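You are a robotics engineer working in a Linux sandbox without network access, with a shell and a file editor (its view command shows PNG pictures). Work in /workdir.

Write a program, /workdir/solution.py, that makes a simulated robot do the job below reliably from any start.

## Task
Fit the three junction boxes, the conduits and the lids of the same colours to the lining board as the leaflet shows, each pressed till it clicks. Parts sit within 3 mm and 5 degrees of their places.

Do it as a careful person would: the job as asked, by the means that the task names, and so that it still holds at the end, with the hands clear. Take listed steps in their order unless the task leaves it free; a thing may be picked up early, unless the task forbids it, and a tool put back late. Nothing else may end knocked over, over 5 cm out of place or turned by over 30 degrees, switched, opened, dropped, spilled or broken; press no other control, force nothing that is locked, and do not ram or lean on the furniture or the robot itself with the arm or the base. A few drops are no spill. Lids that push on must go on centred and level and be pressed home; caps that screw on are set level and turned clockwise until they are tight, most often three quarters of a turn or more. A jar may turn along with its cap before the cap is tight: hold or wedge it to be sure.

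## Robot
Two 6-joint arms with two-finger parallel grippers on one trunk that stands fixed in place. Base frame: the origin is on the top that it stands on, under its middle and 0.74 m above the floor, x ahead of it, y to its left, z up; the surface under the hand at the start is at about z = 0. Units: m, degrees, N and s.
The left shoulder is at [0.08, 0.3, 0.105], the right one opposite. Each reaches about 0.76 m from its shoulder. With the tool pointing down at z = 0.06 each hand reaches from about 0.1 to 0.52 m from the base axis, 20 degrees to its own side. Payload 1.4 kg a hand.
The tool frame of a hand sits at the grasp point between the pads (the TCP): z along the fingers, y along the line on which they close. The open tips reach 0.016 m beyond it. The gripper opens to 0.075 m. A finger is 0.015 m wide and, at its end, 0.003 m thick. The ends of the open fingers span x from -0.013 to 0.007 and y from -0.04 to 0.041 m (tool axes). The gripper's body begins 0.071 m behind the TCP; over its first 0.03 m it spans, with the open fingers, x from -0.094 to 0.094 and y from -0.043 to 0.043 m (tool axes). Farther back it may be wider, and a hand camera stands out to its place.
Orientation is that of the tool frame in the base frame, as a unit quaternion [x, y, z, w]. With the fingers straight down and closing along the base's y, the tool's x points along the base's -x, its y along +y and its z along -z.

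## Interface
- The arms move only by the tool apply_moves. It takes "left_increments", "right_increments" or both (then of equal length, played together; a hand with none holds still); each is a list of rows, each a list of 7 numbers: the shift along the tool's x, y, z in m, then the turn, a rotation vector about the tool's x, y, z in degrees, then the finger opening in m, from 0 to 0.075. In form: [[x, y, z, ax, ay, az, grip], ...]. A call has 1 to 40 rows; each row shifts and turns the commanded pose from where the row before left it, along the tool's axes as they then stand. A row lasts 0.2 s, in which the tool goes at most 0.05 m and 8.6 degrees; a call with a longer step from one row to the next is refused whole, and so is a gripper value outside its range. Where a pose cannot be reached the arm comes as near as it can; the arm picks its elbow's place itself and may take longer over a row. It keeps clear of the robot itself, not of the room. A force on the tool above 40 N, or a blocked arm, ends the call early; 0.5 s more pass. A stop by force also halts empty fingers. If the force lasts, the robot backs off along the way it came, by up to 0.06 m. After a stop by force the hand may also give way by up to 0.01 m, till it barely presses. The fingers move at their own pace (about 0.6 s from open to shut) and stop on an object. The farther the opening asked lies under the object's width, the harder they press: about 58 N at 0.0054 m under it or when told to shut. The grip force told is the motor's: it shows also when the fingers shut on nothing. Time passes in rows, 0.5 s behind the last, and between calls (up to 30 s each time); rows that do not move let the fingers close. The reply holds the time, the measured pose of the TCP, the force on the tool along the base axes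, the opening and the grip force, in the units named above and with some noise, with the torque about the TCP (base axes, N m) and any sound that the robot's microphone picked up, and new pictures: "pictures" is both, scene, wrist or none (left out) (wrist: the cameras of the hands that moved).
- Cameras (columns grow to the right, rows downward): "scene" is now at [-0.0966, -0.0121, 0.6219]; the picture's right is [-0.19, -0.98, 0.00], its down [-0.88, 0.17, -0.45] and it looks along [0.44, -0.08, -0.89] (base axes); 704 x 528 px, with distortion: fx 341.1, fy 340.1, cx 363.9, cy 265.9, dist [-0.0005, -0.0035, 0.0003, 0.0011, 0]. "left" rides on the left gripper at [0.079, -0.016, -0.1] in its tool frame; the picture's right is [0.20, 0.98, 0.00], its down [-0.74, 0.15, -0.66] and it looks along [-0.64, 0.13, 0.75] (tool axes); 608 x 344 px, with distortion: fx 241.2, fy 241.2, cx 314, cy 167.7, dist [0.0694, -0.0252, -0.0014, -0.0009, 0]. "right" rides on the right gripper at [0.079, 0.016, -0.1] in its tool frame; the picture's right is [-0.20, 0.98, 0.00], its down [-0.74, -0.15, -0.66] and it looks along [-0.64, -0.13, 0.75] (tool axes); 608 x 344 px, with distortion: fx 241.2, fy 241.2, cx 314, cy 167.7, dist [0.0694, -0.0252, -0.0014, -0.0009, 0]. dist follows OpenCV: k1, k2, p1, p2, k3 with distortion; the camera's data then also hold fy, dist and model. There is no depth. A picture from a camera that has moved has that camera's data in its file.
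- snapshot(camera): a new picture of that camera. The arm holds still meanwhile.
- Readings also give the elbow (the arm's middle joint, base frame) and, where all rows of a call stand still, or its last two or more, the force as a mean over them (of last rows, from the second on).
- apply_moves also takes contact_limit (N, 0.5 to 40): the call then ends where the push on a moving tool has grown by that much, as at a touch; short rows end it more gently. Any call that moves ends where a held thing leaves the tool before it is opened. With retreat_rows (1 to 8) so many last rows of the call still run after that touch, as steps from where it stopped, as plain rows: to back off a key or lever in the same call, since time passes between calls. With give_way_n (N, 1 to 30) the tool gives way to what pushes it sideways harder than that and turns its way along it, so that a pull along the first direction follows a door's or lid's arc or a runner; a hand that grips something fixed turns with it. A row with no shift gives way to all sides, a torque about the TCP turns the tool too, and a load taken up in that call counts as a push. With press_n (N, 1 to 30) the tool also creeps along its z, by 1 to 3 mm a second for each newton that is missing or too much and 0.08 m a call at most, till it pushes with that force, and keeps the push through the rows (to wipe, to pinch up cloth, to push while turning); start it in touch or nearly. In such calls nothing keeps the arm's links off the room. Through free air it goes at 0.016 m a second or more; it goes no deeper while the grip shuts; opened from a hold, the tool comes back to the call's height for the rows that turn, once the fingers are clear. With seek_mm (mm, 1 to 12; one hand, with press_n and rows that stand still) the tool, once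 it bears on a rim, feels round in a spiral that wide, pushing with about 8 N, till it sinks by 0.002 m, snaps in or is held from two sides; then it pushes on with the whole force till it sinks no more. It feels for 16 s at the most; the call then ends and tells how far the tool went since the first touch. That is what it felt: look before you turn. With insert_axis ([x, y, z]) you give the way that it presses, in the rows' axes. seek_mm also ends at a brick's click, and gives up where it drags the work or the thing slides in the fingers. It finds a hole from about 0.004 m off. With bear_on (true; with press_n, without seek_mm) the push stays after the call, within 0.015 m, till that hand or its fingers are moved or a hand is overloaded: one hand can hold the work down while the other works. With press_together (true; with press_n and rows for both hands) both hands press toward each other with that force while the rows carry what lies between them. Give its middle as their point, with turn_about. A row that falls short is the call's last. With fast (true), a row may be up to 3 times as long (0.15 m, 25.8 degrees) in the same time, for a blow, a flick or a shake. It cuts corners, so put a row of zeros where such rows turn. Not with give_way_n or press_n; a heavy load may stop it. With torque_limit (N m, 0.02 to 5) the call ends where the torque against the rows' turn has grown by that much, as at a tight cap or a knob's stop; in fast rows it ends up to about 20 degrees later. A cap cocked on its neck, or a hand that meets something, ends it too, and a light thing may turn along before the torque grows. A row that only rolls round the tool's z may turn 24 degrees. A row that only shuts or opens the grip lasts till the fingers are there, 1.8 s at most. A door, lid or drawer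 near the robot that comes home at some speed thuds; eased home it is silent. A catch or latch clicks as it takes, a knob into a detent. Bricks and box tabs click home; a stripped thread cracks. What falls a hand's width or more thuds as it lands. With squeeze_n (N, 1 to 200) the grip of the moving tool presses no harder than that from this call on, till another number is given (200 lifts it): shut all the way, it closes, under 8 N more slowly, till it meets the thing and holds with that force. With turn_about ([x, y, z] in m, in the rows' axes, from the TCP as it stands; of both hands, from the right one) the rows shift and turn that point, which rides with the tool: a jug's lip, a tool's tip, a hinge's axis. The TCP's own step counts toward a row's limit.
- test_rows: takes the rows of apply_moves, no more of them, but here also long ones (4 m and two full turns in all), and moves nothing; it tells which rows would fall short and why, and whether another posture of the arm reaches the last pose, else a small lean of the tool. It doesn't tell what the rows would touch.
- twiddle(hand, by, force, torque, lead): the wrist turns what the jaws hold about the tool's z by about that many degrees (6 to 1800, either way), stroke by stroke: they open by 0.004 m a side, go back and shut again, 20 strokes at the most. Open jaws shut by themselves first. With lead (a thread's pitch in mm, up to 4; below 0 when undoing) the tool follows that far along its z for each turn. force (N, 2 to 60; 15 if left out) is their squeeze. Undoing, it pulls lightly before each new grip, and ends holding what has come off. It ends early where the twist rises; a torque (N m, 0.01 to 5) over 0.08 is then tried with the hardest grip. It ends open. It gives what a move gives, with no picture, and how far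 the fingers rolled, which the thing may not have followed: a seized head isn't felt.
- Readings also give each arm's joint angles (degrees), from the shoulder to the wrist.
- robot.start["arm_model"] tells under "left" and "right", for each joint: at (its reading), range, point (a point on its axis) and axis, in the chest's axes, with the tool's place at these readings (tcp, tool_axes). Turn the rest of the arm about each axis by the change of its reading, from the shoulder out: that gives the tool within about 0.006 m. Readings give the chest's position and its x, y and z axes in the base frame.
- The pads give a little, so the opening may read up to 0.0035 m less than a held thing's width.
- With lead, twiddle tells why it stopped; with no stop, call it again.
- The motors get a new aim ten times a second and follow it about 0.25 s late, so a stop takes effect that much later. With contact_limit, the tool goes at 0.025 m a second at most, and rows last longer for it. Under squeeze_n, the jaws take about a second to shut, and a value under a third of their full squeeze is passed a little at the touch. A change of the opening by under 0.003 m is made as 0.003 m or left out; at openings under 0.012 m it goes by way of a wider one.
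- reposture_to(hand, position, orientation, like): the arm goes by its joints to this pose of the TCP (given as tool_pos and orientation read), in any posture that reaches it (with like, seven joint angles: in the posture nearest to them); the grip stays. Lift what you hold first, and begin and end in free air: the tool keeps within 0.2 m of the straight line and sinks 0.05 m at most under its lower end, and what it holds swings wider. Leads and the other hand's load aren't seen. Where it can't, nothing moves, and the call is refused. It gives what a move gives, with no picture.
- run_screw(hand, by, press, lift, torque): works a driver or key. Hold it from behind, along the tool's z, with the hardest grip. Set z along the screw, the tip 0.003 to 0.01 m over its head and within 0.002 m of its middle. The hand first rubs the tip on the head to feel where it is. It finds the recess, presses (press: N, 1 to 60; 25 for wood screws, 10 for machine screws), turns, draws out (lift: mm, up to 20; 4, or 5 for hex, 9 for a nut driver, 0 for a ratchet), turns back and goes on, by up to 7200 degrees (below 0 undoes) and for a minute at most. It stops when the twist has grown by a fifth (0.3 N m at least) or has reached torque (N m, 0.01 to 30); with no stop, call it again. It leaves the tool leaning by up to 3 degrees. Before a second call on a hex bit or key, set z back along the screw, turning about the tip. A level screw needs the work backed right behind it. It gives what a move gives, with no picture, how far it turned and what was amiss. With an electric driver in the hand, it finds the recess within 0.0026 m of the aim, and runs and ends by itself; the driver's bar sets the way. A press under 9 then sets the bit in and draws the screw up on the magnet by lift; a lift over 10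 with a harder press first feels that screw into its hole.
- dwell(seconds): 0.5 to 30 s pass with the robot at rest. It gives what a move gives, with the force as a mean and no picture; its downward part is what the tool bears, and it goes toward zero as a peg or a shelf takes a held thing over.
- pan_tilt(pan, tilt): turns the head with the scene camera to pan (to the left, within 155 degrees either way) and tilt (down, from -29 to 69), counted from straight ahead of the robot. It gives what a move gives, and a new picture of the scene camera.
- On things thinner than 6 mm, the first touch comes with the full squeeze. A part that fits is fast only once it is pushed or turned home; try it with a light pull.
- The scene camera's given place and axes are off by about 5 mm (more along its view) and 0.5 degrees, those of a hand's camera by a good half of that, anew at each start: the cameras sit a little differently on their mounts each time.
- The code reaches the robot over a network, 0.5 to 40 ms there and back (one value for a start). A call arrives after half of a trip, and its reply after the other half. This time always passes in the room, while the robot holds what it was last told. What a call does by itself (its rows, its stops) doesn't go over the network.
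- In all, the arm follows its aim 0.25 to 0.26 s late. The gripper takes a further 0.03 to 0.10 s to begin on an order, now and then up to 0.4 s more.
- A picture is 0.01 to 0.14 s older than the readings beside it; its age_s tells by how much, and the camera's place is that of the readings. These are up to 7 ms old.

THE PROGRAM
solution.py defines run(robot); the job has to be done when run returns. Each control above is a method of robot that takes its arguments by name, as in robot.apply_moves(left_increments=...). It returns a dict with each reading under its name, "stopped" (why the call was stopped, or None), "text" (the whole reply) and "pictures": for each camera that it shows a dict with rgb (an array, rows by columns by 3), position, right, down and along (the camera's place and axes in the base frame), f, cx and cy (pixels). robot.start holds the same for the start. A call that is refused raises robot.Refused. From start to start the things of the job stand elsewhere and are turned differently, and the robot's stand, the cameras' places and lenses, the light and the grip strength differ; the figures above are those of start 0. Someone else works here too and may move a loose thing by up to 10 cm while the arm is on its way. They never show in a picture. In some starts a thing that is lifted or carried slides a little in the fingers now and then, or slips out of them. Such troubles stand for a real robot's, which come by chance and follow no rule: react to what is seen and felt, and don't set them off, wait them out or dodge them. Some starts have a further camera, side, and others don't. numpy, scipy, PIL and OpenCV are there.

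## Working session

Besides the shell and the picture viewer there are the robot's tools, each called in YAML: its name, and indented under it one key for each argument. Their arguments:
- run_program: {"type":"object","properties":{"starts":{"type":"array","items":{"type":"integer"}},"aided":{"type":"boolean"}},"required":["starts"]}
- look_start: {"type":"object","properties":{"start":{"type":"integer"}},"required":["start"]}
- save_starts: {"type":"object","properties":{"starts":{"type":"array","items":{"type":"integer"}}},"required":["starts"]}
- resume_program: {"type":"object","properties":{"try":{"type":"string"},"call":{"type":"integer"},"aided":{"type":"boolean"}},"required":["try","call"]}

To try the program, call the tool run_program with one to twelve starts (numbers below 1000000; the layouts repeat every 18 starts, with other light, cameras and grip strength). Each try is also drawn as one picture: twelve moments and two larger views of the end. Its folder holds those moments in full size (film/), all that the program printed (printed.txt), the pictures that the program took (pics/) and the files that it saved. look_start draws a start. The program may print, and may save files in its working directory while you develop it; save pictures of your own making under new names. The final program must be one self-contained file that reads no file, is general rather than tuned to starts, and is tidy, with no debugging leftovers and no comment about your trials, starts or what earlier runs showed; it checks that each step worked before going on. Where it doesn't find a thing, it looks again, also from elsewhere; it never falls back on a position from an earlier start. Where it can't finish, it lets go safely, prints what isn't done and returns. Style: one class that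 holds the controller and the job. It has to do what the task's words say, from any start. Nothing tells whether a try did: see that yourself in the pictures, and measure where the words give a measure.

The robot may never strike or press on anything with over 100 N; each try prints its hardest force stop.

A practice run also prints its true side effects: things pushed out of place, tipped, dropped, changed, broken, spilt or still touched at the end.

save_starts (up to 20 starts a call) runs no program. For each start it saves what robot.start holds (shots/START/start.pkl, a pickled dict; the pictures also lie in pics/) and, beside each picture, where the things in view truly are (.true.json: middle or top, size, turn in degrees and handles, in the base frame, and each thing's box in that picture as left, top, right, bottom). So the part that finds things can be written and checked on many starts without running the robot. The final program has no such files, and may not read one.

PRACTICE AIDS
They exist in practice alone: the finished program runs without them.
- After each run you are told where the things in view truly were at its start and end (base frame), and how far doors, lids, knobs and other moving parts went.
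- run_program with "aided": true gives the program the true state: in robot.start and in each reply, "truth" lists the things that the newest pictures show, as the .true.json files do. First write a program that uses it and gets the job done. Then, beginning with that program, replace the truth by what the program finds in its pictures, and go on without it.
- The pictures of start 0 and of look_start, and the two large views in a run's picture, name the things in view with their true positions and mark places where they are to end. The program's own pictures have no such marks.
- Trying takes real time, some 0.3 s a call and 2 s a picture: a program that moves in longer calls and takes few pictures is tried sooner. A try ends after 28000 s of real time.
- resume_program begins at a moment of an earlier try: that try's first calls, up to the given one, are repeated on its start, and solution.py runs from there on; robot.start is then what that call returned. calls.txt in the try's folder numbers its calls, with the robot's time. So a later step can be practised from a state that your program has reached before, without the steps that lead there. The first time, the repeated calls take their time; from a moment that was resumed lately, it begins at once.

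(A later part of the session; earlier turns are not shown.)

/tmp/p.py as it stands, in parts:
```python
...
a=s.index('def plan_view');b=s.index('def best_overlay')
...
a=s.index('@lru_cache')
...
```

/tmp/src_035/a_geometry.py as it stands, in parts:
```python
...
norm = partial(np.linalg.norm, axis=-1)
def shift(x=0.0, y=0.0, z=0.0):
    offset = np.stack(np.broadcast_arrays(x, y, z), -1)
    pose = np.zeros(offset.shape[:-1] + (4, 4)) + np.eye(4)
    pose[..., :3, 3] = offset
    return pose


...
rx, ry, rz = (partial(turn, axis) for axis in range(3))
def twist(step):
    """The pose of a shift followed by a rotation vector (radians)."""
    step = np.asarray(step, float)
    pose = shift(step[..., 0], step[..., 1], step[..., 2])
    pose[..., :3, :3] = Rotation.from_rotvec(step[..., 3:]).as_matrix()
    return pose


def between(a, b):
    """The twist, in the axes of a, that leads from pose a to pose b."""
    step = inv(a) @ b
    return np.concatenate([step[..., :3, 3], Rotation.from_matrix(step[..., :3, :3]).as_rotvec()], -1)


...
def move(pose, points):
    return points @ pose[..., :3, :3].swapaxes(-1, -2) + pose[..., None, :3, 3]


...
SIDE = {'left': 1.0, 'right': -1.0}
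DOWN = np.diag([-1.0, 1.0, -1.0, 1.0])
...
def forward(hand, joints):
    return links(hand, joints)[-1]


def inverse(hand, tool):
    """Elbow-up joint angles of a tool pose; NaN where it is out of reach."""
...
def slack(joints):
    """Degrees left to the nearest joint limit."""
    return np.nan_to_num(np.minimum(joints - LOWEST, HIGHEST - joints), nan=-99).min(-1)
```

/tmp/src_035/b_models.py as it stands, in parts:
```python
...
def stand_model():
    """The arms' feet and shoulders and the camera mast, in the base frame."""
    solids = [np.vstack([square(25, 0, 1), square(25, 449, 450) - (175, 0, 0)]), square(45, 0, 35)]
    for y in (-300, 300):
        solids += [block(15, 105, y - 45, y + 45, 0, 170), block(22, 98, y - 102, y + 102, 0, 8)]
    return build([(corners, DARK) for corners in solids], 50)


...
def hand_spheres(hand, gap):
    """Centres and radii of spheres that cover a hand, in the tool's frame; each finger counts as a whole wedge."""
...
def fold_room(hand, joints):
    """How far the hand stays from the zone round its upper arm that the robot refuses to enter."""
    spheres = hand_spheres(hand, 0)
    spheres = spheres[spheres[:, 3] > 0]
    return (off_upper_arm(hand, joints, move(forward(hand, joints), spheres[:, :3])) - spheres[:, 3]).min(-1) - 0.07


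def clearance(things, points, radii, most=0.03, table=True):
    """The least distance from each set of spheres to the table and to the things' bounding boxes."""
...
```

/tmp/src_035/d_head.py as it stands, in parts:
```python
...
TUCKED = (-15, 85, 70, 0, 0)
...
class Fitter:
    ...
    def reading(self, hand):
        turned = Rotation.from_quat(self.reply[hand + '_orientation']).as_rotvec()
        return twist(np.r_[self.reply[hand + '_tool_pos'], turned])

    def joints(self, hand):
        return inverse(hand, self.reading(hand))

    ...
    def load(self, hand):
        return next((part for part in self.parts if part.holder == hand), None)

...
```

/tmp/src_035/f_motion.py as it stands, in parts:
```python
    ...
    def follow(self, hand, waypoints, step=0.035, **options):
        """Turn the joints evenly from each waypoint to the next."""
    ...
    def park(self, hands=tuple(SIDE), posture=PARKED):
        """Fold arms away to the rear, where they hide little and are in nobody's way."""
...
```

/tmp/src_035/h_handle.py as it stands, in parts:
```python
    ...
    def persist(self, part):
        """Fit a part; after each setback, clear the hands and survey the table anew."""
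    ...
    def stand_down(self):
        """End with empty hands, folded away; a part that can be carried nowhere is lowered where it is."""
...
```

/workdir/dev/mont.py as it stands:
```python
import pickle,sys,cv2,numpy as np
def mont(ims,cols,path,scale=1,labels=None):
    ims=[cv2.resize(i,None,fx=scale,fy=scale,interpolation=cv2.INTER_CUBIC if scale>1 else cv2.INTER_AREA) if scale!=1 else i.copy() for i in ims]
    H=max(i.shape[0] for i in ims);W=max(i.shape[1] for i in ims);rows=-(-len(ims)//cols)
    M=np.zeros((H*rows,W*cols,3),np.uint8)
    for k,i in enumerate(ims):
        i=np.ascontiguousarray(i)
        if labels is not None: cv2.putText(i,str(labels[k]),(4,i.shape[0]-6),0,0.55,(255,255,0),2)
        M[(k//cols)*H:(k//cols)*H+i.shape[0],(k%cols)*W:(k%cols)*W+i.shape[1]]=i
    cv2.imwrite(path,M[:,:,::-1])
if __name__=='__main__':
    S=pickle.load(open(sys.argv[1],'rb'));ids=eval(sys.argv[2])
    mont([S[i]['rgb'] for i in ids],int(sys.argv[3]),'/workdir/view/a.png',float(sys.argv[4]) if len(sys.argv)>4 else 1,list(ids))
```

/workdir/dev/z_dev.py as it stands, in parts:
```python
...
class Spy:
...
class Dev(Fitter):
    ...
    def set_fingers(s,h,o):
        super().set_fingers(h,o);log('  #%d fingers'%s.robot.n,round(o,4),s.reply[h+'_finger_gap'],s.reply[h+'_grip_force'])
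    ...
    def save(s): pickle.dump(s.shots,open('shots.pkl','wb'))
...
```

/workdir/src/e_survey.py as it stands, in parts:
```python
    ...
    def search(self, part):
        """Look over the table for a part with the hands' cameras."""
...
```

run_program:
  starts: [210,207]
  aided: true

```text
start 210: the program ran to its end; ended at 738 s after 345 calls; force stops 0; side effects: none; picture: runs/036_start210/film.png
truly, at the start (base frame, m): junction box middle [0.065, -0.126, 0.027], turned -156.0 degrees; box lid middle [0.209, -0.259, 0.014], turned -17.0 degrees; junction box middle [0.416, -0.226, 0.027], turned 111.0 degrees; box lid middle [0.446, -0.342, 0.014], turned 1.0 degrees; junction box middle [0.323, -0.194, 0.027], turned 171.0 degrees; box lid middle [0.535, -0.216, 0.014], turned -135.0 degrees; long conduit middle [0.311, 0.58, 0.01], turned 11.0 degrees; medium conduit middle [0.357, 0.341, 0.01], turned 0.0 degrees; short conduit middle [0.36, 0.384, 0.022], turned -90.0 degrees; leaflet middle [0.566, 0.061, 0.133], turned -88.0 degrees
truly, at the end (base frame, m): junction box middle [0.255, 0.23, 0.056], turned -90.0 degrees; box lid middle [0.255, 0.23, 0.09], turned 90.0 degrees; junction box middle [0.255, -0.03, 0.056], turned -90.0 degrees; box lid middle [0.255, -0.03, 0.09], turned 90.0 degrees; junction box middle [0.395, -0.03, 0.056], turned -90.0 degrees; box lid middle [0.395, -0.03, 0.09], turned -89.0 degrees; long conduit middle [0.395, 0.134, 0.064], turned -90.0 degrees; medium conduit middle [0.255, 0.1, 0.064], turned -90.0 degrees; short conduit middle [0.325, -0.03, 0.064], turned -90.0 degrees
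All parts are fitted.

start 207: the program ran to its end; ended at 824 s after 366 calls; force stops 0; side effects: none; picture: runs/036_start207/film.png
truly, at the start (base frame, m): junction box middle [0.325, -0.225, 0.027], turned 159.0 degrees; box lid middle [0.426, -0.39, 0.014], turned -41.0 degrees; junction box middle [0.531, -0.231, 0.027], turned -9.0 degrees; box lid middle [0.268, -0.33, 0.014], turned 59.0 degrees; junction box middle [0.175, -0.241, 0.027], turned -172.0 degrees; long conduit middle [0.301, 0.535, 0.01], turned -175.0 degrees; medium conduit middle [0.479, 0.289, 0.01], turned 178.0 degrees; short conduit middle [0.239, 0.331, 0.01], turned -104.0 degrees; leaflet middle [0.559, 0.047, 0.133], turned -91.0 degrees; insulating tape middle [0.71, 0.55, 0.01], turned -90.0 degrees
truly, at the end (base frame, m): junction box middle [0.255, 0.18, 0.056], turned -90.0 degrees; box lid middle [0.255, 0.18, 0.09], turned 0.0 degrees; junction box middle [0.255, -0.08, 0.056], turned -90.0 degrees; box lid middle [0.255, -0.08, 0.09], turned 90.0 degrees; junction box middle [0.395, -0.08, 0.056], turned -90.0 degrees; box lid middle [0.395, -0.08, 0.09], turned -180.0 degrees; long conduit middle [0.395, 0.084, 0.064], turned 90.0 degrees; medium conduit middle [0.255, 0.05, 0.064], turned 90.0 degrees; short conduit middle [0.325, -0.08, 0.064], turned 90.0 degrees
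All parts are fitted.
```

```bash
cd /workdir && cat > dev/r10.py <<'E'
def fresh(robot,parked=tuple(SIDE)):
    S=Spy(robot);S.start=pickle.load(open('/workdir/shots/13/start.pkl','rb'));F=Dev(S);F.reply=robot.start
    F.aim={h:F.reading(h) for h in SIDE};F.parked=set(parked);return F
def run(robot):
    F=fresh(robot)
    try:
        ok=F.persist(F.parts[0]);F.stand_down();print(ok)
    finally: F.save()
E
./mk r10
```

```text
(no output)
```

resume_program:
  try: "035_start210"
  call: 31
  aided: true

```text
start 210: the program ran to its end; ended at 588 s after 235 calls; force stops 0; side effects: none; picture: runs/037_start210/film.png
truly, at the start (base frame, m): junction box middle [0.065, -0.126, 0.027], turned -156.0 degrees; box lid middle [0.209, -0.259, 0.014], turned -17.0 degrees; junction box middle [0.416, -0.226, 0.027], turned 111.0 degrees; box lid middle [0.446, -0.342, 0.014], turned 1.0 degrees; junction box middle [0.323, -0.194, 0.027], turned 171.0 degrees; box lid middle [0.535, -0.216, 0.014], turned -135.0 degrees; long conduit middle [0.311, 0.58, 0.01], turned 11.0 degrees; medium conduit middle [0.357, 0.341, 0.01], turned 0.0 degrees; short conduit middle [0.36, 0.384, 0.022], turned -90.0 degrees; leaflet middle [0.566, 0.061, 0.133], turned -88.0 degrees
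truly, at the end (base frame, m): junction box middle [-0.012, -0.161, 0.027], turned -156.0 degrees; box lid middle [0.209, -0.259, 0.014], turned -17.0 degrees; junction box middle [0.416, -0.226, 0.027], turned 111.0 degrees; box lid middle [0.446, -0.342, 0.014], turned 1.0 degrees; junction box middle [0.323, -0.194, 0.027], turned 171.0 degrees; box lid middle [0.535, -0.216, 0.014], turned -135.0 degrees; long conduit middle [0.311, 0.58, 0.01], turned 11.0 degrees; medium conduit middle [0.357, 0.341, 0.01], turned 0.0 degrees; short conduit middle [0.36, 0.384, 0.022], turned -90.0 degrees
SETBACK #25 orange box the fingers met something
SETBACK #43 orange box it is not where it was seen
SETBACK #65 orange box the fingers met something
SETBACK #83 orange box it is not where it was seen
SETBACK #108 orange box the fingers met something
SETBACK #154 orange box the fingers met something
SETBACK #193 orange box the fingers met something
SETBACK #230 orange box the fingers met something
False
```

```bash
cd /workdir/runs/037_start210 && grep -v "sight board" log.txt | sed 's/  */ /g' | cut -c1-330 | grep -v "lid\|conduit\|rack\|blue\|green" | head -90
```

```text
 pic1 #9 sight orange box True fit 0.84 0.79 0.78 1.00 284 moved [ 0.5 -1.9 0. -0. 0. -94.7] cam [ 0.1 -0.3 0.1 -0. -0. 0. ]
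 plan orange box right stage [120. 0. 12. 0. 0. 0.] cost 1.8 q [106. -24. 143. 59. -7. -81.] -> [ 79. 13. 109. 49. 2. 11.] 1.8s
 pic3 fingers fit 0.80 121 [ 0.8 -1.2 -2. 0.2 0. -0.1]
 vantage [-11. 1. -14. 16. 10. 11.]
 pic6 #18 sight orange box True fit 0.97 0.75 0.77 0.80 373 moved [-1.6 -1.7 0. 0. 0. -0.4] cam [-0.8 0.3 0.9 -0. -0.1 -0.1]
 plan orange box right stage [120. 0. 12. 0. 0. 0.] cost 0.5 q [105. -26. 144. 61. -7. -84.] -> [ 77. 12. 111. 51. 3. 9.] 1.8s
 pic7 #20 sight orange box True fit 0.94 372 moved [-0.3 0.1 -0. 0. -0. 0.1] cam [-0.2 0.4 -0.4 0. 0. 0. ]
 settle 3 err [ 0.4 -0.4 -0.5] 0.21
 pic8 #24 sight orange box True fit 0.91 372 moved [ 0.2 -0.1 -0. 0. -0. 0.1] cam [ 0.1 0.2 -0.2 0. 0. 0. ]
 #25 TEXT ["right hand out of reach, approached as far as the arm can: row 4 (row 4: the arm would meet the robot's body; short by 0.008 m and 0.0 degrees)"]
 #25 apply_moves {} {'right hand out of reach, approached as far as the arm can': "row 4 (row 4: the arm would meet the robot's body; short by 0.008 m and 0.0 degrees)"}
 #25 reach False err [-0.3 -1.2 24.2] F [1.3, -0.3, 1.8]
SETBACK #25 orange box the fingers met something
 #26 fingers 0.074 0.0741 0.0
 pic10 #39 sight orange box True fit 0.82 0.77 0.78 0.98 284 moved [ 0.6 -1.8 0. -0. 0. -94.7] cam [ 0. -0.3 0.1 -0. 0. 0. ]
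 plan orange box right stage [ 100. -100. 12. 0. 0. 90.] cost 2.4 q [130. -24. 144. 60. 0. 71.] -> [ 63. -9. 135. 56. 1. -67.] 1.8s
 vantage [ -0. -3. -14. 17. 0. 0.]
 #41 TEXT ["right hand out of reach, approached as far as the arm can: row 2 (row 2: the arm would meet the robot's body; short by 0.019 m and 4.0 degrees)"]
 #41 apply_moves {} {'right hand out of reach, approached as far as the arm can': "row 2 (row 2: the arm would meet the robot's body; short by 0.019 m and 4.0 degrees)"}
 #42 TEXT ["right hand out of reach, approached as far as the arm can: row 1 (row 1: the arm would meet the robot's body; short by 0.018 m and 7.0 degrees)"]
 #42 apply_moves {} {'right hand out of reach, approached as far as the arm can': "row 1 (row 1: the arm would meet the robot's body; short by 0.018 m and 7.0 degrees)"}
 pic12 #43 sight orange box False fit 0.00 0.00 0.00 0.00 0 moved [0. 0. 0. 0. 0. 0.] cam [ 0. 0. 0. 0. 0. -0.]
SETBACK #43 orange box it is not where it was seen
 #44 fingers 0.0785 0.0735 0.0
 pic14 #56 sight orange box True fit 0.83 0.79 0.80 0.97 284 moved [ 0.4 -1.8 0. -0. 0. -94.4] cam [ 0.1 -0.1 0.1 -0. -0. 0. ]
 plan orange box right stage [ 120. -100. 12. 0. 0. 0.] cost 3.2 q [ 96. -24. 145. 60. 1. -74.] -> [ 73. -1. 127. 56. 1. 13.] 1.8s
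 vantage [ -9. 2. -14. 18. 9. 10.]
 pic16 #59 sight orange box True fit 0.97 0.78 0.80 0.81 373 moved [-1.5 -1.8 0. 0. -0. -0.6] cam [-0.2 0.2 0.2 0. -0. -0. ]
 plan orange box right stage [ 120. -100. 12. 0. 0. 0.] cost 1.7 q [ 97. -24. 144. 60. 1. -75.] -> [ 73. -1. 127. 56. 1. 13.] 1.9s
 pic17 #61 sight orange box True fit 0.91 372 moved [-0.2 0. -0. -0. 0. -0.1] cam [-0.1 0.3 -0.3 -0. -0. -0. ]
 settle 2 err [-0.1 -0.8 -0.6] 0.22
 pic18 #64 sight orange box True fit 0.91 372 moved [ 0.2 0.1 -0. -0. -0. -0. ] cam [-0. 0. -0.2 -0. 0. 0. ]
 #65 TEXT ["right hand out of reach, approached as far as the arm can: row 4 (row 4: the arm would meet the robot's body; short by 0.008 m and 0.0 degrees)"]
 #65 apply_moves {} {'right hand out of reach, approached as far as the arm can': "row 4 (row 4: the arm would meet the robot's body; short by 0.008 m and 0.0 degrees)"}
 #65 reach False err [-0.4 -0.9 27.4] F [0.6, 0.1, 1.3]
SETBACK #65 orange box the fingers met something
 #66 fingers 0.0749 0.075 0.1
 pic20 #79 sight orange box True fit 0.82 0.80 0.79 0.96 284 moved [ 0.3 -2. 0. -0. -0. -94.6] cam [ 0. -0.2 0.1 -0. 0. 0. ]
 plan orange box right stage [ 100. -100. 12. 0. 0. 90.] cost 4.2 q [122. -26. 144. 61. 8. 80.] -> [ 69. -13. 136. 55. -6. -72.] 2.6s
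 vantage [ 10. -0. -14. 16. -10. -10.]
 #81 TEXT ["right hand out of reach, approached as far as the arm can: row 3 (row 3: the arm would meet the robot's body; short by 0.03 m and 6.0 degrees)"]
 #81 apply_moves {} {'right hand out of reach, approached as far as the arm can': "row 3 (row 3: the arm would meet the robot's body; short by 0.03 m and 6.0 degrees)"}
 #82 TEXT ["right hand out of reach, approached as far as the arm can: row 1 (row 1: the arm would meet the robot's body; short by 0.014 m and 8.0 degrees)"]
 #82 apply_moves {} {'right hand out of reach, approached as far as the arm can': "row 1 (row 1: the arm would meet the robot's body; short by 0.014 m and 8.0 degrees)"}
 pic22 #83 sight orange box False fit 0.00 0.00 0.00 0.00 0 moved [-0. 0. 0. 0. 0. -0.] cam [ 0. 0. -0. -0. 0. -0.]
SETBACK #83 orange box it is not where it was seen
 #84 fingers 0.0794 0.0744 0.1
 #85 TEXT ["right hand out of reach, approached as far as the arm can: row 1 (row 1: the arm would meet the robot's body; short by 0.008 m and 2.0 degrees)"]
 #85 apply_moves {} {'right hand out of reach, approached as far as the arm can': "row 1 (row 1: the arm would meet the robot's body; short by 0.008 m and 2.0 degrees)"}
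 pic24 #96 sight orange box True fit 0.83 0.79 0.80 0.97 284 moved [ 0.3 -1.7 0. -0. 0. -94.6] cam [ 0.1 -0.1 0.1 -0. 0. 0. ]
 plan orange box right stage [120. 100. 12. 0. 0. 0.] cost 5.5 q [118. -27. 144. 64. -15. -97.] -> [79. 23. 97. 46. 4. 7.] 2.6s
 vantage [-12. -2. -14. 14. 10. 12.]
 #98 TEXT ["right hand out of reach, approached as far as the arm can: row 2 (row 2: the arm would meet the robot's body; short by 0.027 m and 6.0 degrees)"]
 #98 apply_moves {} {'right hand out of reach, approached as far as the arm can': "row 2 (row 2: the arm would meet the robot's body; short by 0.027 m and 6.0 degrees)"}
 pic26 #100 sight orange box True fit 0.92 0.78 0.77 0.80 372 moved [-1.5 -2.1 0. 0. -0. -0.5] cam [-0.2 0. 0.6 0.1 0. 0. ]
 plan orange box right stage [120. 100. 12. 0. 0. 0.] cost 4.1 q [119. -26. 144. 64. -15. -98.] -> [79. 23. 97. 46. 4. 7.] 2.6s
 pic27 #102 sight orange box True fit 0.88 358 moved [-0.2 -0.3 0. -0. -0. 0. ] cam [-0.2 -0.3 0.4 -0. -0. 0. ]
 settle 2 err [-0.9 -0.3 -0.2] 0.32
 pic28 #105 sight orange box True fit 0.85 358 moved [ 0.2 0.3 0. 0. -0. -0.2] cam [-0. 0. -0.1 0.1 0. 0. ]
 #106 TEXT ["right hand out of reach, approached as far as the arm can: row 5 (row 5: the arm would meet the robot's body; short by 0.003 m and 0.0 degrees)"]
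 #106 apply_moves {} {'right hand out of reach, approached as far as the arm can': "row 5 (row 5: the arm would meet the robot's body; short by 0.003 m and 0.0 degrees)"}
 #107 TEXT ["right hand out of reach, approached as far as the arm can: row 1 (row 1: the arm would meet the robot's body; short by 0.009 m and 0.0 degrees)"]
 #107 apply_moves {} {'right hand out of reach, approached as far as the arm can': "row 1 (row 1: the arm would meet the robot's body; short by 0.009 m and 0.0 degrees)"}
 #108 TEXT ["right hand out of reach, approached as far as the arm can: row 1 (row 1: the arm would meet the robot's body; short by 0.01 m and 0.0 degrees)"]
 #108 apply_moves {} {'right hand out of reach, approached as far as the arm can': "row 1 (row 1: the arm would meet the robot's body; short by 0.01 m and 0.0 degrees)"}
 #108 reach False err [ 1. -0.7 9.4] F [0.1, -0.8, 0.9]
SETBACK #108 orange box the fingers met something
 #109 fingers 0.0749 0.075 0.1
 #112 TEXT ["right hand out of reach, approached as far as the arm can: row 1 (row 1: the arm would meet the robot's body; short by 0.006 m and 1.0 degrees)"]
 #112 apply_moves {} {'right hand out of reach, approached as far as the arm can': "row 1 (row 1: the arm would meet the robot's body; short by 0.006 m and 1.0 degrees)"}
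 #113 TEXT ["right hand out of reach, approached as far as the arm can: row 1 (row 1: the arm would meet the robot's body; short by 0.022 m and 4.0 degrees)"]
 #113 apply_moves {} {'right hand out of reach, approached as far as the arm can': "row 1 (row 1: the arm would meet the robot's body; short by 0.022 m and 4.0 degrees)"}
 #114 TEXT ["right hand out of reach, approached as far as the arm can: row 1 (row 1: the arm would meet the robot's body; short by 0.032 m and 4.0 degrees)"]
 #114 apply_moves {} {'right hand out of reach, approached as far as the arm can': "row 1 (row 1: the arm would meet the robot's body; short by 0.032 m and 4.0 degrees)"}
 #125 TEXT ["right hand out of reach, approached as far as the arm can: row 1 (row 1: the arm would meet the robot's body; short by 0.033 m and 7.0 degrees)"]
 #125 apply_moves {} {'right hand out of reach, approached as far as the arm can': "row 1 (row 1: the arm would meet the robot's body; short by 0.033 m and 7.0 degrees)"}
 plan orange box left stage [ 120. -100. 12. 0. 0. 0.] cost 6.1 q [-86. 29. 95. 33. -46. -60.] -> [-78. 3. 134. -6. -10. -7.] 2.5s
 #135 TEXT ["right hand out of reach, approached as far as the arm can: row 1 (row 1: the arm would meet the robot's body; short by 0.021 m and 4.0 degrees)"]
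 #135 apply_moves {} {'right hand out of reach, approached as far as the arm can': "row 1 (row 1: the arm would meet the robot's body; short by 0.021 m and 4.0 degrees)"}
 #136 TEXT ["right hand out of reach, approached as far as the arm can: row 1 (row 1: the arm would meet the robot's body; short by 0.033 m and 4.0 degrees)"]
 #136 apply_moves {} {'right hand out of reach, approached as far as the arm can': "row 1 (row 1: the arm would meet the robot's body; short by 0.033 m and 4.0 degrees)"}
 pic35 fingers fit 0.75 130 [ 2.7 1.7 0.4 -0.1 0. 0. ]
 vantage [ 2. 3. -24. 24. -1. 37.]
 pic38 #145 sight orange box True fit 0.80 0.66 0.61 0.71 323 moved [ 0.9 0.8 -0. -0. -0. 0.3] cam [-3.4 -1.5 -0.3 0.3 -0. -0.2]
 plan orange box left stage [ 120. -100. 12. 0. 0. 0.] cost 4.6 q [-87. 30. 93. 32. -45. -62.] -> [-79. 5. 132. -7. -9. -10.] 2.7s
 pic39 #147 sight orange box True fit 0.74 266 moved [-0. -0.4 0. 0. -0. -0.1] cam [ 0.1 -0.6 -0.6 -0.1 0. -0.1]
 settle 3 err [-0.5 -0.2 1.2] 0.41
 pic40 #151 sight orange box True fit 0.86 231 moved [0.6 0.9 0. 0. 0. 0.2] cam [-0.4 -0.2 0.4 -0. -0. 0. ]
 #152 TEXT ["left hand out of reach, approached as far as the arm can: row 5 (row 5: the arm would meet the robot's body; short by 0.008 m and 0.0 degrees)"]
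 #152 apply_moves {} {'left hand out of reach, approached as far as the arm can': "row 5 (row 5: the arm would meet the robot's body; short by 0.008 m and 0.0 degrees)"}
```

```bash
cd /workdir && cat > dev/r11.py <<'E'
def rows_to(F,h,poses,gap):
    rows=[];a=F.aim[h]
    for p in poses:
        s=between(a,p);rows.append([*s[:3].round(4).tolist(),*np.degrees(s[3:]).round(1).tolist(),gap]);a=a@twist(np.r_[s[:3].round(4),np.radians(np.degrees(s[3:]).round(1))])
    return rows
def run(robot):
    F=Dev(Spy(robot));h='right'
    F.park(['left']);F.follow(h,[np.r_[F.joints(h)[0],TUCKED],np.r_[60,TUCKED]])
    for q in ([105,-26,144,61,-7,-84],[130,-24,144,60,0,71],[100,10,100,70,0,0]):
        T=forward(h,np.array(q,float))
        for gap in (0.075,0.02):
            t=time.time();r=robot.test_rows(right_increments=rows_to(F,h,[shift(z=z)@T for z in (0.1,0.08,0.06,0.04,0.03,0.02,0.01,0)],gap))
            print(q,gap,time.time()-t,{k:v for k,v in r.items() if k!='text'},'\n',r['text'])
E
./mk r11
```

```text
(no output)
```

run_program:
  starts: [210]
  aided: true

```text
start 210: the program ran to its end; ended at 14 s after 10 calls; force stops 0; side effects: none; picture: runs/038_start210/film.png
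truly, at the start (base frame, m): junction box middle [0.065, -0.126, 0.027], turned -156.0 degrees; box lid middle [0.209, -0.259, 0.014], turned -17.0 degrees; junction box middle [0.416, -0.226, 0.027], turned 111.0 degrees; box lid middle [0.446, -0.342, 0.014], turned 1.0 degrees; junction box middle [0.323, -0.194, 0.027], turned 171.0 degrees; box lid middle [0.535, -0.216, 0.014], turned -135.0 degrees; long conduit middle [0.311, 0.58, 0.01], turned 11.0 degrees; medium conduit middle [0.357, 0.341, 0.01], turned 0.0 degrees; short conduit middle [0.36, 0.384, 0.022], turned -90.0 degrees; leaflet middle [0.566, 0.061, 0.133], turned -88.0 degrees
truly, at the end (base frame, m): junction box middle [0.065, -0.126, 0.027], turned -156.0 degrees; box lid middle [0.209, -0.259, 0.014], turned -17.0 degrees; junction box middle [0.416, -0.226, 0.027], turned 111.0 degrees; box lid middle [0.446, -0.342, 0.014], turned 1.0 degrees; junction box middle [0.323, -0.194, 0.027], turned 171.0 degrees; long conduit middle [0.311, 0.58, 0.01], turned 11.0 degrees; medium conduit middle [0.357, 0.341, 0.01], turned 0.0 degrees; short conduit middle [0.36, 0.384, 0.022], turned -90.0 degrees; leaflet middle [0.566, 0.061, 0.133], turned -88.0 degrees
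tre': [0.357, 0.341, 0.01], 'size': [0.224, 0.02, 0.02], 'yaw': 0.0, 'tilt': 79, 'foot_top_z': [-0.002, 0.022]}, {'name': 'short conduit', 'centre': [0.36, 0.384, 0.022], 'size': [0.02, 0.104, 0.02], 'yaw': -90.0, 'tilt': 4, 'foot_top_z': [0.011, 0.033]}, {'name': 'leaflet', 'centre': [0.566, 0.061, 0.133], 'size': [0.42, 0.193, 0.265], 'yaw': -88.0, 'tilt': 0, 'foot_top_z': [0.0, 0.265]}], 'pictures': {}} 
 right hand would fall short: row 1, 2, 3, 4, 5, 6, 7, 8 (row 1: joint 4 at its end (1 is at the shoulder); short by 0.057 m and 15.0 degrees; no clear posture reaches the last pose from here)
[100, 10, 100, 70, 0, 0] 0.02 0.43074536323547363 {'stopped': None, 'right hand would fall short': 'row 1, 2, 3, 4, 5, 6, 7, 8 (row 1: joint 4 at its end (1 is at the shoulder); short by 0.057 m and 15.0 degrees; no clear posture reaches the last pose from here)', 'truth': [{'name': 'junction box', 'centre': [0.065, -0.126, 0.027], 'size': [0.056, 0.056, 0.053], 'yaw': -156.0, 'tilt': 0, 'foot_top_z': [0.0, 0.053]}, {'name': 'box lid', 'centre': [0.209, -0.259, 0.014], 'size': [0.056, 0.056, 0.028], 'yaw': -17.0, 'tilt': 0, 'foot_top_z': [0.0, 0.028]}, {'name': 'junction box', 'centre': [0.416, -0.226, 0.027], 'size': [0.056, 0.056, 0.053], 'yaw': 111.0, 'tilt': 0, 'foot_top_z': [0.0, 0.053]}, {'name': 'box lid', 'centre': [0.446, -0.342, 0.014], 'size': [0.056, 0.056, 0.028], 'yaw': 1.0, 'tilt': 0, 'foot_top_z': [0.0, 0.028]}, {'name': 'junction box', 'centre': [0.323, -0.194, 0.027], 'size': [0.056, 0.056, 0.053], 'yaw': 171.0, 'tilt': 0, 'foot_top_z': [0.0, 0.053]}, {'name': 'box lid', 'centre': [0.535, -0.216, 0.014], 'size': [0.056, 0.056, 0.028], 'yaw': -135.0, 'tilt': 0, 'foot_top_z': [0.0, 0.028]}, {'name': 'long conduit', 'centre': [0.311, 0.58, 0.01], 'size': [0.292, 0.02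, 0.02], 'yaw': 11.0, 'tilt': 0, 'foot_top_z': [0.0, 0.02]}, {'name': 'medium conduit', 'centre': [0.357, 0.341, 0.01], 'size': [0.224, 0.02, 0.02], 'yaw': 0.0, 'tilt': 79, 'foot_top_z': [-0.002, 0.022]}, {'name': 'short conduit', 'centre': [0.36, 0.384, 0.022], 'size': [0.02, 0.104, 0.02], 'yaw': -90.0, 'tilt': 4, 'foot_top_z': [0.011, 0.033]}, {'name': 'leaflet', 'centre': [0.566, 0.061, 0.133], 'size': [0.42, 0.193, 0.265], 'yaw': -88.0, 'tilt': 0, 'foot_top_z': [0.0, 0.265]}], 'pictures': {}} 
 right hand would fall short: row 1, 2, 3, 4, 5, 6, 7, 8 (row 1: joint 4 at its end (1 is at the shoulder); short by 0.057 m and 15.0 degrees; no clear posture reaches the last pose from here)
```

```bash
cd /workdir && grep -v "truth" runs/038_start210/printed.txt | cut -c1-400; grep -n "fold_room" dev/t*.py | head
```

```text
 right hand would fall short: row 7, 8 (row 7: the arm would meet the robot's body; short by 0.01 m and 0.0 degrees; no clear posture reaches the last pose from here; it does with the tool turned by [-14.0, -5.0, -2.0] degrees about the base axes)
 right hand would fall short: row 7, 8 (row 7: the arm would meet the robot's body; short by 0.01 m and 0.0 degrees; no clear posture reaches the last pose from here; it does with the tool turned by [-14.0, -5.0, -2.0] degrees about the base axes)
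 right hand would fall short: row 8 (row 8: the arm would meet the robot's body; short by 0.012 m and 0.0 degrees; no clear posture reaches the last pose from here; it does with the tool turned by [5.0, -14.0, 0.0] degrees about the base axes)
 right hand would fall short: row 8 (row 8: the arm would meet the robot's body; short by 0.012 m and 0.0 degrees; no clear posture reaches the last pose from here; it does with the tool turned by [5.0, -14.0, 0.0] degrees about the base axes)
 right hand would fall short: row 1, 2, 3, 4, 5, 6, 7, 8 (row 1: joint 4 at its end (1 is at the shoulder); short by 0.057 m and 15.0 degrees; no clear posture reaches the last pose from here)
 right hand would fall short: row 1, 2, 3, 4, 5, 6, 7, 8 (row 1: joint 4 at its end (1 is at the shoulder); short by 0.057 m and 15.0 degrees; no clear posture reaches the last pose from here)
dev/t75.py:18:        print('  ',a,b,'short %.1f at %d/%d'%(1000*(needed-room)[k],k,len(path)),'room',round(1000*room[k]),'fold',round(1000*fold_room(hand,path[k:k+1])[0]),{n:v for n,v in who.items() if v<max(who.values())},path[k])
```

```bash
cd /workdir && cat > dev/r11.py <<'E'
def rows_to(F,h,poses,gap):
    rows=[];a=F.aim[h]
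    for p in poses:
        s=between(a,p);rows.append([*s[:3].round(4).tolist(),*np.degrees(s[3:]).round(1).tolist(),gap]);a=a@twist(np.r_[s[:3].round(4),np.radians(np.degrees(s[3:]).round(1))])
    return rows
def clr(F,h,q,gap):
    sp=hand_spheres(h,gap);T=forward(h,q)
    return np.minimum(clearance([F.stand],move(T,sp[:,:3]),sp[:,3],0.2,table=False),0.2)
def run(robot):
    F=Dev(Spy(robot));out=[];rng=np.random.default_rng(1)
    for h,gap,N in (('right',0.075,500),('right',0.02,250),('left',0.075,150)):
        F.park([o for o in SIDE if o!=h]);F.parked.discard(h);F.opening[h]=gap
        F.follow(h,[np.r_[F.joints(h)[0],TUCKED],np.r_[-20*SIDE[h],TUCKED]]);F.set_fingers(h,gap);F.aim[h]=F.reading(h)
        q0=F.joints(h);n=0
        while n<N:
            low=rng.random()<0.6
            T=shift(rng.uniform(-0.1,0.25),-SIDE[h]*rng.uniform(-0.3,0.3),rng.uniform(0.015,0.04) if low else rng.uniform(0.04,0.35))@rx(rng.normal()*20)@ry(rng.normal()*20)@rz(rng.uniform(0,360))@DOWN
            q=inverse(h,T)
            if slack(q)<4 or fold_room(h,q)<0.005 or not -0.01<clr(F,h,q,gap)<0.025: continue
            d=rng.normal(size=3);d[2]=abs(d[2])+0.3*low;d/=norm(d)
            line=inverse(h,shift(*(np.linspace(0.09,0,31)[:,None]*d).T)@T)
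            if slack(line).min()<3 or clr(F,h,line[0],gap)<0.05 or fold_room(h,line).min()<0.005: continue
            mid=np.r_[line[0][0]*0.3,TUCKED[:4],line[0][5]]
            best=None
            for via in ([q0,line[0]],[q0,np.r_[line[0][0],TUCKED[:4],line[0][5]],line[0]],[q0,np.r_[q0[0],line[0][1:]],line[0]]):
                path=np.vstack([np.linspace(a,b,9//(len(via)-1)+1)[1:] for a,b in zip(via,via[1:])])
                if clr(F,h,path,gap).min()>0.045 and forward(h,path)[:,2,3].min()>0.02: best=path;break
            if best is None: continue
            path=np.vstack([best,line[1:]]);n+=1
            try: r=robot.test_rows(**{h+'_increments':rows_to(F,h,forward(h,path),gap)})
            except robot.Refused as e: out.append(dict(h=h,gap=gap,path=path,text='REF'+str(e)));continue
            out.append(dict(h=h,gap=gap,path=path,text=r['text']))
    pickle.dump(out,open('zone.pkl','wb'));print(len(out))
E
./mk r11
```

```text
(no output)
```

run_program:
  starts: [210]

```text
start 210: the program ran to its end; ended at 158 s after 912 calls; force stops 0; side effects: none; picture: runs/039_start210/film.png
truly, at the start (base frame, m): junction box middle [0.065, -0.126, 0.027], turned -156.0 degrees; box lid middle [0.209, -0.259, 0.014], turned -17.0 degrees; junction box middle [0.416, -0.226, 0.027], turned 111.0 degrees; box lid middle [0.446, -0.342, 0.014], turned 1.0 degrees; junction box middle [0.323, -0.194, 0.027], turned 171.0 degrees; box lid middle [0.535, -0.216, 0.014], turned -135.0 degrees; long conduit middle [0.311, 0.58, 0.01], turned 11.0 degrees; medium conduit middle [0.357, 0.341, 0.01], turned 0.0 degrees; short conduit middle [0.36, 0.384, 0.022], turned -90.0 degrees; leaflet middle [0.566, 0.061, 0.133], turned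 -88.0 degrees
truly, at the end (base frame, m): junction box middle [0.065, -0.126, 0.027], turned -156.0 degrees; box lid middle [0.209, -0.259, 0.014], turned -17.0 degrees; junction box middle [0.416, -0.226, 0.027], turned 111.0 degrees; box lid middle [0.446, -0.342, 0.014], turned 1.0 degrees; junction box middle [0.323, -0.194, 0.027], turned 171.0 degrees; box lid middle [0.535, -0.216, 0.014], turned -135.0 degrees; long conduit middle [0.311, 0.58, 0.01], turned 11.0 degrees; medium conduit middle [0.357, 0.341, 0.01], turned 0.0 degrees; short conduit middle [0.36, 0.384, 0.022], turned -90.0 degrees; leaflet middle [0.566, 0.061, 0.133], turned -88.0 degrees
900
```

```bash
cd /workdir/dev && cat lib.py | head -30; cat > t80.py <<'E'
from lib import *
import pickle,re,collections
D=pickle.load(open('../runs/039_start210/zone.pkl','rb'))
print(collections.Counter(re.sub(r'[\d., ]+',' ',d['text'])[:90] for d in D).most_common(8))
solids=stand_model();names=['mast','foot','Rbase','Rplate','Lbase','Lplate']
def each(h,q,gap):
    sp=hand_spheres(h,gap);P=move(forward(h,q),sp[:,:3]);r=[]
    # mast as a line
    a,b=np.zeros(3),np.array([-0.175,0,0.45]);t=np.clip((P-a)@(b-a)/((b-a)@(b-a)),0,1);g=norm(P-a-t[:,None]*(b-a))-sp[:,3];r.append((g.min(),g.argmin()))
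    for lo,hi in solids.bounds[1:]:
        o=np.maximum(lo-P,P-hi);g=norm(np.maximum(o,0))-sp[:,3];r.append((g.min(),g.argmin()))
    return r,P
for d in D:
    m=re.search(r'\(row (\d+): the arm would meet the robot.s body',d['text']);d['k']=int(m.group(1))-1 if m else None
R=collections.defaultdict(list)
for d in D:
    if d['k'] is None or d['k']<10: continue
    r,P=each(d['h'],d['path'][d['k']],d['gap']);g=np.array([x[0] for x in r]);i=np.argmin(g-[0.025,0,0,0,0,0])
    R[d['h'],d['gap'],names[i]].append(g[i]*1000)
for k in sorted(R): print(k,len(R[k]),np.percentile(R[k],[0,10,30,50,70,90,100]).round(0))
print(sum(d['k'] is not None and d['k']<10 for d in D),'early')
R=collections.defaultdict(list)
for d in D:
    if 'short' in d['text']: continue
    r,P=each(d['h'],d['path'][-1],d['gap']);g=np.array([x[0] for x in r]);i=np.argmin(g-[0.025,0,0,0,0,0])
    R[d['h'],d['gap'],names[i]].append(g[i]*1000)
print('free')
for k in sorted(R): print(k,len(R[k]),np.percentile(R[k],[0,10,30,50,70,90,100]).round(0))
E
OMP_NUM_THREADS=1 python3 t80.py
```

```text
import glob,pickle,sys,time,os
_src=''.join(open(f).read() for f in sorted(glob.glob('/workdir/src/[a-y]_*.py')))
open('/tmp/all_src.py','w').write(_src)
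exec(compile(_src,'/tmp/all_src.py','exec'))
from mont import mont
np.set_printoptions(precision=4,suppress=True,linewidth=170)
def survey(s): return pickle.load(open(glob.glob(f'/workdir/runs/01[01]_start{s}/shots.pkl')[0],'rb'))
def draw(rgb,p,scene,scale=2,im=None,col=(255,0,255)):
    if im is None: im=cv2.resize(rgb,None,fx=scale,fy=scale,interpolation=cv2.INTER_CUBIC)
    e=visible_edges(p,scene,most=9000)
    if e is not None:
        for u in e.pixels:
            x,y=np.round((u+0.5)*scale-0.5).astype(int);im[y:y+2,x:x+2]=col
    return im
def xyz(T): return np.r_[T[:3,3]*1000,Rotation.from_matrix(T[:3,:3]).as_euler('xyz',degrees=True)].round(1)
import json
def truth(s):
    out={}
    for f in glob.glob(f'/workdir/shots/{s%18}/pics/*.true.json'):
        for t in json.load(open(f))['things']: out[(t['name'],tuple(t['centre']))]=t
    if s>=18 and s<36:
        for sh in survey(s):
            T=sh['truth'];T=T['things'] if isinstance(T,dict) else T
            for t in T or []:
                if not any(k[0]==t['name'] and np.allclose(k[1],t['centre'],atol=0.005) for k in out): out[(t['name'],tuple(t['centre']))]=t
    return list(out.values())
[('every row is in reach', 756), ("right hand would fall short: row (row : the arm would meet the robot's body; short by m an", 117), ("left hand would fall short: row (row : the arm would meet the robot's body; short by m and", 25), ('right hand would fall short: row (row : the arm would meet the other arm; short by m and d', 2)]
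('left', 0.075, 'Lbase') 3 [18. 19. 21. 24. 25. 26. 27.]
('left', 0.075, 'Lplate') 7 [10. 16. 20. 21. 29. 38. 51.]
('left', 0.075, 'Rbase') 7 [ 1.  5. 12. 16. 21. 29. 33.]
('left', 0.075, 'Rplate') 2 [16. 17. 19. 21. 23. 25. 26.]
('left', 0.075, 'foot') 6 [ 1.  3.  9. 13. 16. 21. 24.]
('right', 0.02, 'Lbase') 14 [ 5.  9. 11. 22. 24. 38. 50.]
('right', 0.02, 'Lplate') 13 [14. 16. 22. 24. 35. 43. 48.]
('right', 0.02, 'foot') 15 [ 0.  0.  5. 13. 21. 29. 30.]
('right', 0.02, 'mast') 4 [39. 40. 44. 49. 54. 55. 56.]
('right', 0.075, 'Lbase') 17 [ 2.  9. 15. 21. 28. 37. 40.]
('right', 0.075, 'Lplate') 7 [ 7. 11. 15. 18. 28. 37. 46.]
('right', 0.075, 'Rbase') 4 [ 2.  5. 12. 17. 22. 24. 25.]
('right', 0.075, 'Rplate') 20 [ 3.  9. 18. 23. 26. 34. 39.]
('right', 0.075, 'foot') 18 [ 0.  1.  6. 14. 17. 22. 39.]
('right', 0.075, 'mast') 2 [53. 53. 55. 56. 57. 58. 59.]
3 early
free
('left', 0.075, 'Lbase') 13 [ 0.  4. 14. 17. 21. 23. 92.]
('left', 0.075, 'Lplate') 11 [10. 15. 16. 20. 22. 24. 54.]
('left', 0.075, 'Rbase') 13 [-8.  1.  8. 18. 20. 28. 40.]
('left', 0.075, 'Rplate') 5 [ 0.  1.  5. 10. 20. 23. 24.]
('left', 0.075, 'foot') 65 [ 0.  7. 18. 22. 31. 40. 62.]
('left', 0.075, 'mast') 18 [ 48.  55.  84.  90. 101. 140. 158.]
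('right', 0.02, 'Lbase') 25 [-5. -0.  7. 16. 18. 23. 64.]
('right', 0.02, 'Lplate') 13 [11. 12. 17. 18. 22. 46. 57.]
('right', 0.02, 'Rbase') 9 [13. 13. 19. 22. 23. 24. 25.]
('right', 0.02, 'Rplate') 6 [ 0.  8. 17. 19. 22. 24. 25.]
('right', 0.02, 'foot') 113 [ 0.  4. 16. 24. 36. 48. 58.]
('right', 0.02, 'mast') 34 [ 32.  39.  62.  84.  95. 117. 136.]
('right', 0.075, 'Lbase') 72 [-6.  0.  9. 15. 18. 23. 85.]
('right', 0.075, 'Lplate') 15 [10. 11. 13. 16. 23. 35. 48.]
('right', 0.075, 'Rbase') 45 [ 6.  9. 15. 18. 21. 24. 64.]
('right', 0.075, 'Rplate') 27 [ 8. 10. 14. 20. 24. 39. 58.]
('right', 0.075, 'foot') 215 [ 0.  6. 14. 20. 25. 46. 92.]
('right', 0.075, 'mast') 57 [ 41.  61.  71.  82.  93. 119. 138.]
```

```bash
cd /workdir/dev && cat > t81.py <<'E'
from lib import *
import pickle,re,collections
from scipy.spatial import cKDTree
D=pickle.load(open('../runs/039_start210/zone.pkl','rb'))
for d in D:
    m=re.search(r'\(row (\d+): the arm would meet the robot.s body',d['text']);d['k']=int(m.group(1))-1 if m else None
def pts(h,q,gap):
    sp=hand_spheres(h,gap);P=move(forward(h,q),sp[:,:3]);return P*(1,-SIDE[h],1),sp[:,3]
free=[];blk=[]
for d in D:
    if 'other arm' in d['text']: continue
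    n=len(d['path']) if d['k'] is None else d['k']
    P,r=pts(d['h'],d['path'][max(0,n-12):n],d['gap']);free.append(P)
    if d['k'] is not None: blk.append((pts(d['h'],d['path'][d['k']],d['gap'])[0],d))
free=np.vstack(free);r=hand_spheres('right',0.02)[:,3]
tips=free[:,[0,1,2,3,52,53]].reshape(-1,3)
im=np.full((1400,1500,3),255,np.uint8)
def px(x,y): return int(750-y*1600),int(500-x*1600)
def pz(z,y): return int(750-y*1600),int(1380-z*1600)
for p in free[:,r==0].reshape(-1,3)[::7]:
    if p[2]<0.03: cv2.circle(im,px(*p[:2]),1,(170,220,170),-1)
for lo,hi in stand_model().bounds[1:]: cv2.rectangle(im,px(*lo[:2]),px(*hi[:2]),(0,0,0));cv2.rectangle(im,pz(lo[2],lo[1]),pz(hi[2],hi[1]),(0,0,0))
for P,d in blk:
    T=forward(d['h'],d['path'][d['k']]);p=move(T,np.array([[0,-d['gap']/2,0.015],[0,d['gap']/2,0.015],[0,0,0.015],[-0.044,0,-0.084]]))*(1,-SIDE[d['h']],1)
    c=(0,0,255) if p[2,2]<0.045 else (255,0,0)
    cv2.line(im,px(*p[0,:2]),px(*p[1,:2]),c,2);cv2.line(im,px(*p[2,:2]),px(*p[3,:2]),c,1)
    cv2.line(im,pz(p[0,2],p[0,1]),pz(p[1,2],p[1,1]),c,2);cv2.line(im,pz(p[2,2],p[2,1]),pz(p[3,2],p[3,1]),c,1)
cv2.imwrite('../view/a.png',im)
E
OMP_NUM_THREADS=1 python3 t81.py
```

```text
(no output)
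```

View /workdir/view/a.png

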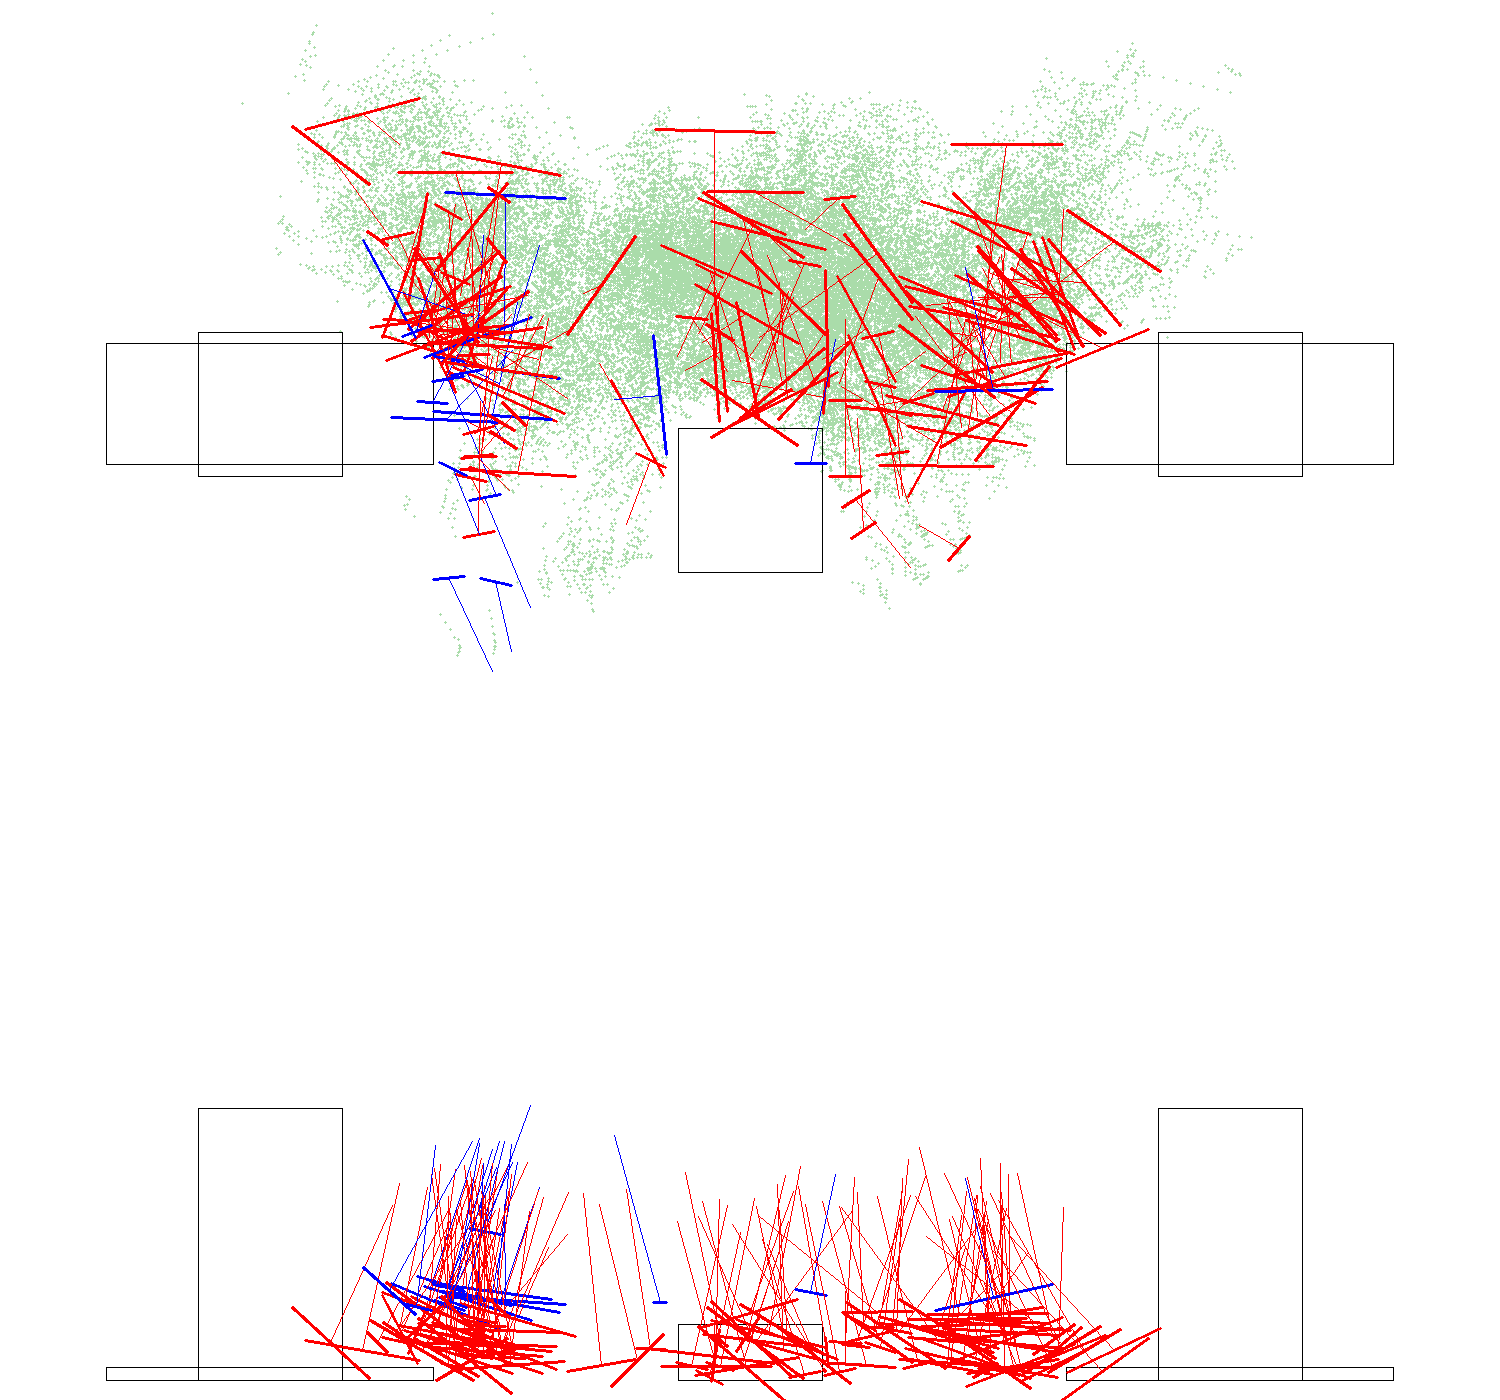

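```bash
cd /workdir && python3 - <<'E'
s=open('dev/r11.py').read()
s=s.replace("""    return np.minimum(clearance([F.stand],move(T,sp[:,:3]),sp[:,3],0.2,table=False),0.2)""",
"""    P=move(T,sp[:,:3]);b=np.array([-0.175,0,0.45]);t=np.clip(P@b/(b@b),0,1);g=(norm(P-t[...,None]*b)-sp[:,3]).min(-1)-0.025
    return np.minimum(clearance([ST],P,sp[:,3],0.2,table=False),g)""")
s=s.replace("def run(robot):","ST=SimpleNamespace(pose=np.eye(4),model=SimpleNamespace(bounds=stand_model().bounds[1:]))\ndef run(robot):")
s=s.replace("(('right',0.075,500),('right',0.02,250),('left',0.075,150))","(('right',0.075,600),('right',0.02,400),('left',0.06,300))")
s=s.replace("low=rng.random()<0.6","low=n%2==0").replace("not -0.01<clr(F,h,q,gap)<0.025","not -0.02<clr(F,h,q,gap)<0.004").replace("default_rng(1)","default_rng(2)")
s=s.replace("rng.uniform(-0.1,0.25),-SIDE[h]*rng.uniform(-0.3,0.3),rng.uniform(0.015,0.04) if low","rng.uniform(-0.1,0.22),-SIDE[h]*rng.uniform(-0.5,0.3),rng.uniform(0.018,0.04) if low")
s=s.replace("rng.normal()*20","rng.normal()*15").replace("fold_room(h,q)<0.005","fold_room(h,q)<0.0").replace("fold_room(h,line).min()<0.005","fold_room(h,line).min()<0.0")
open('dev/r11.py','w').write(s)
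E
./mk r11
```

```text
(no output)
```

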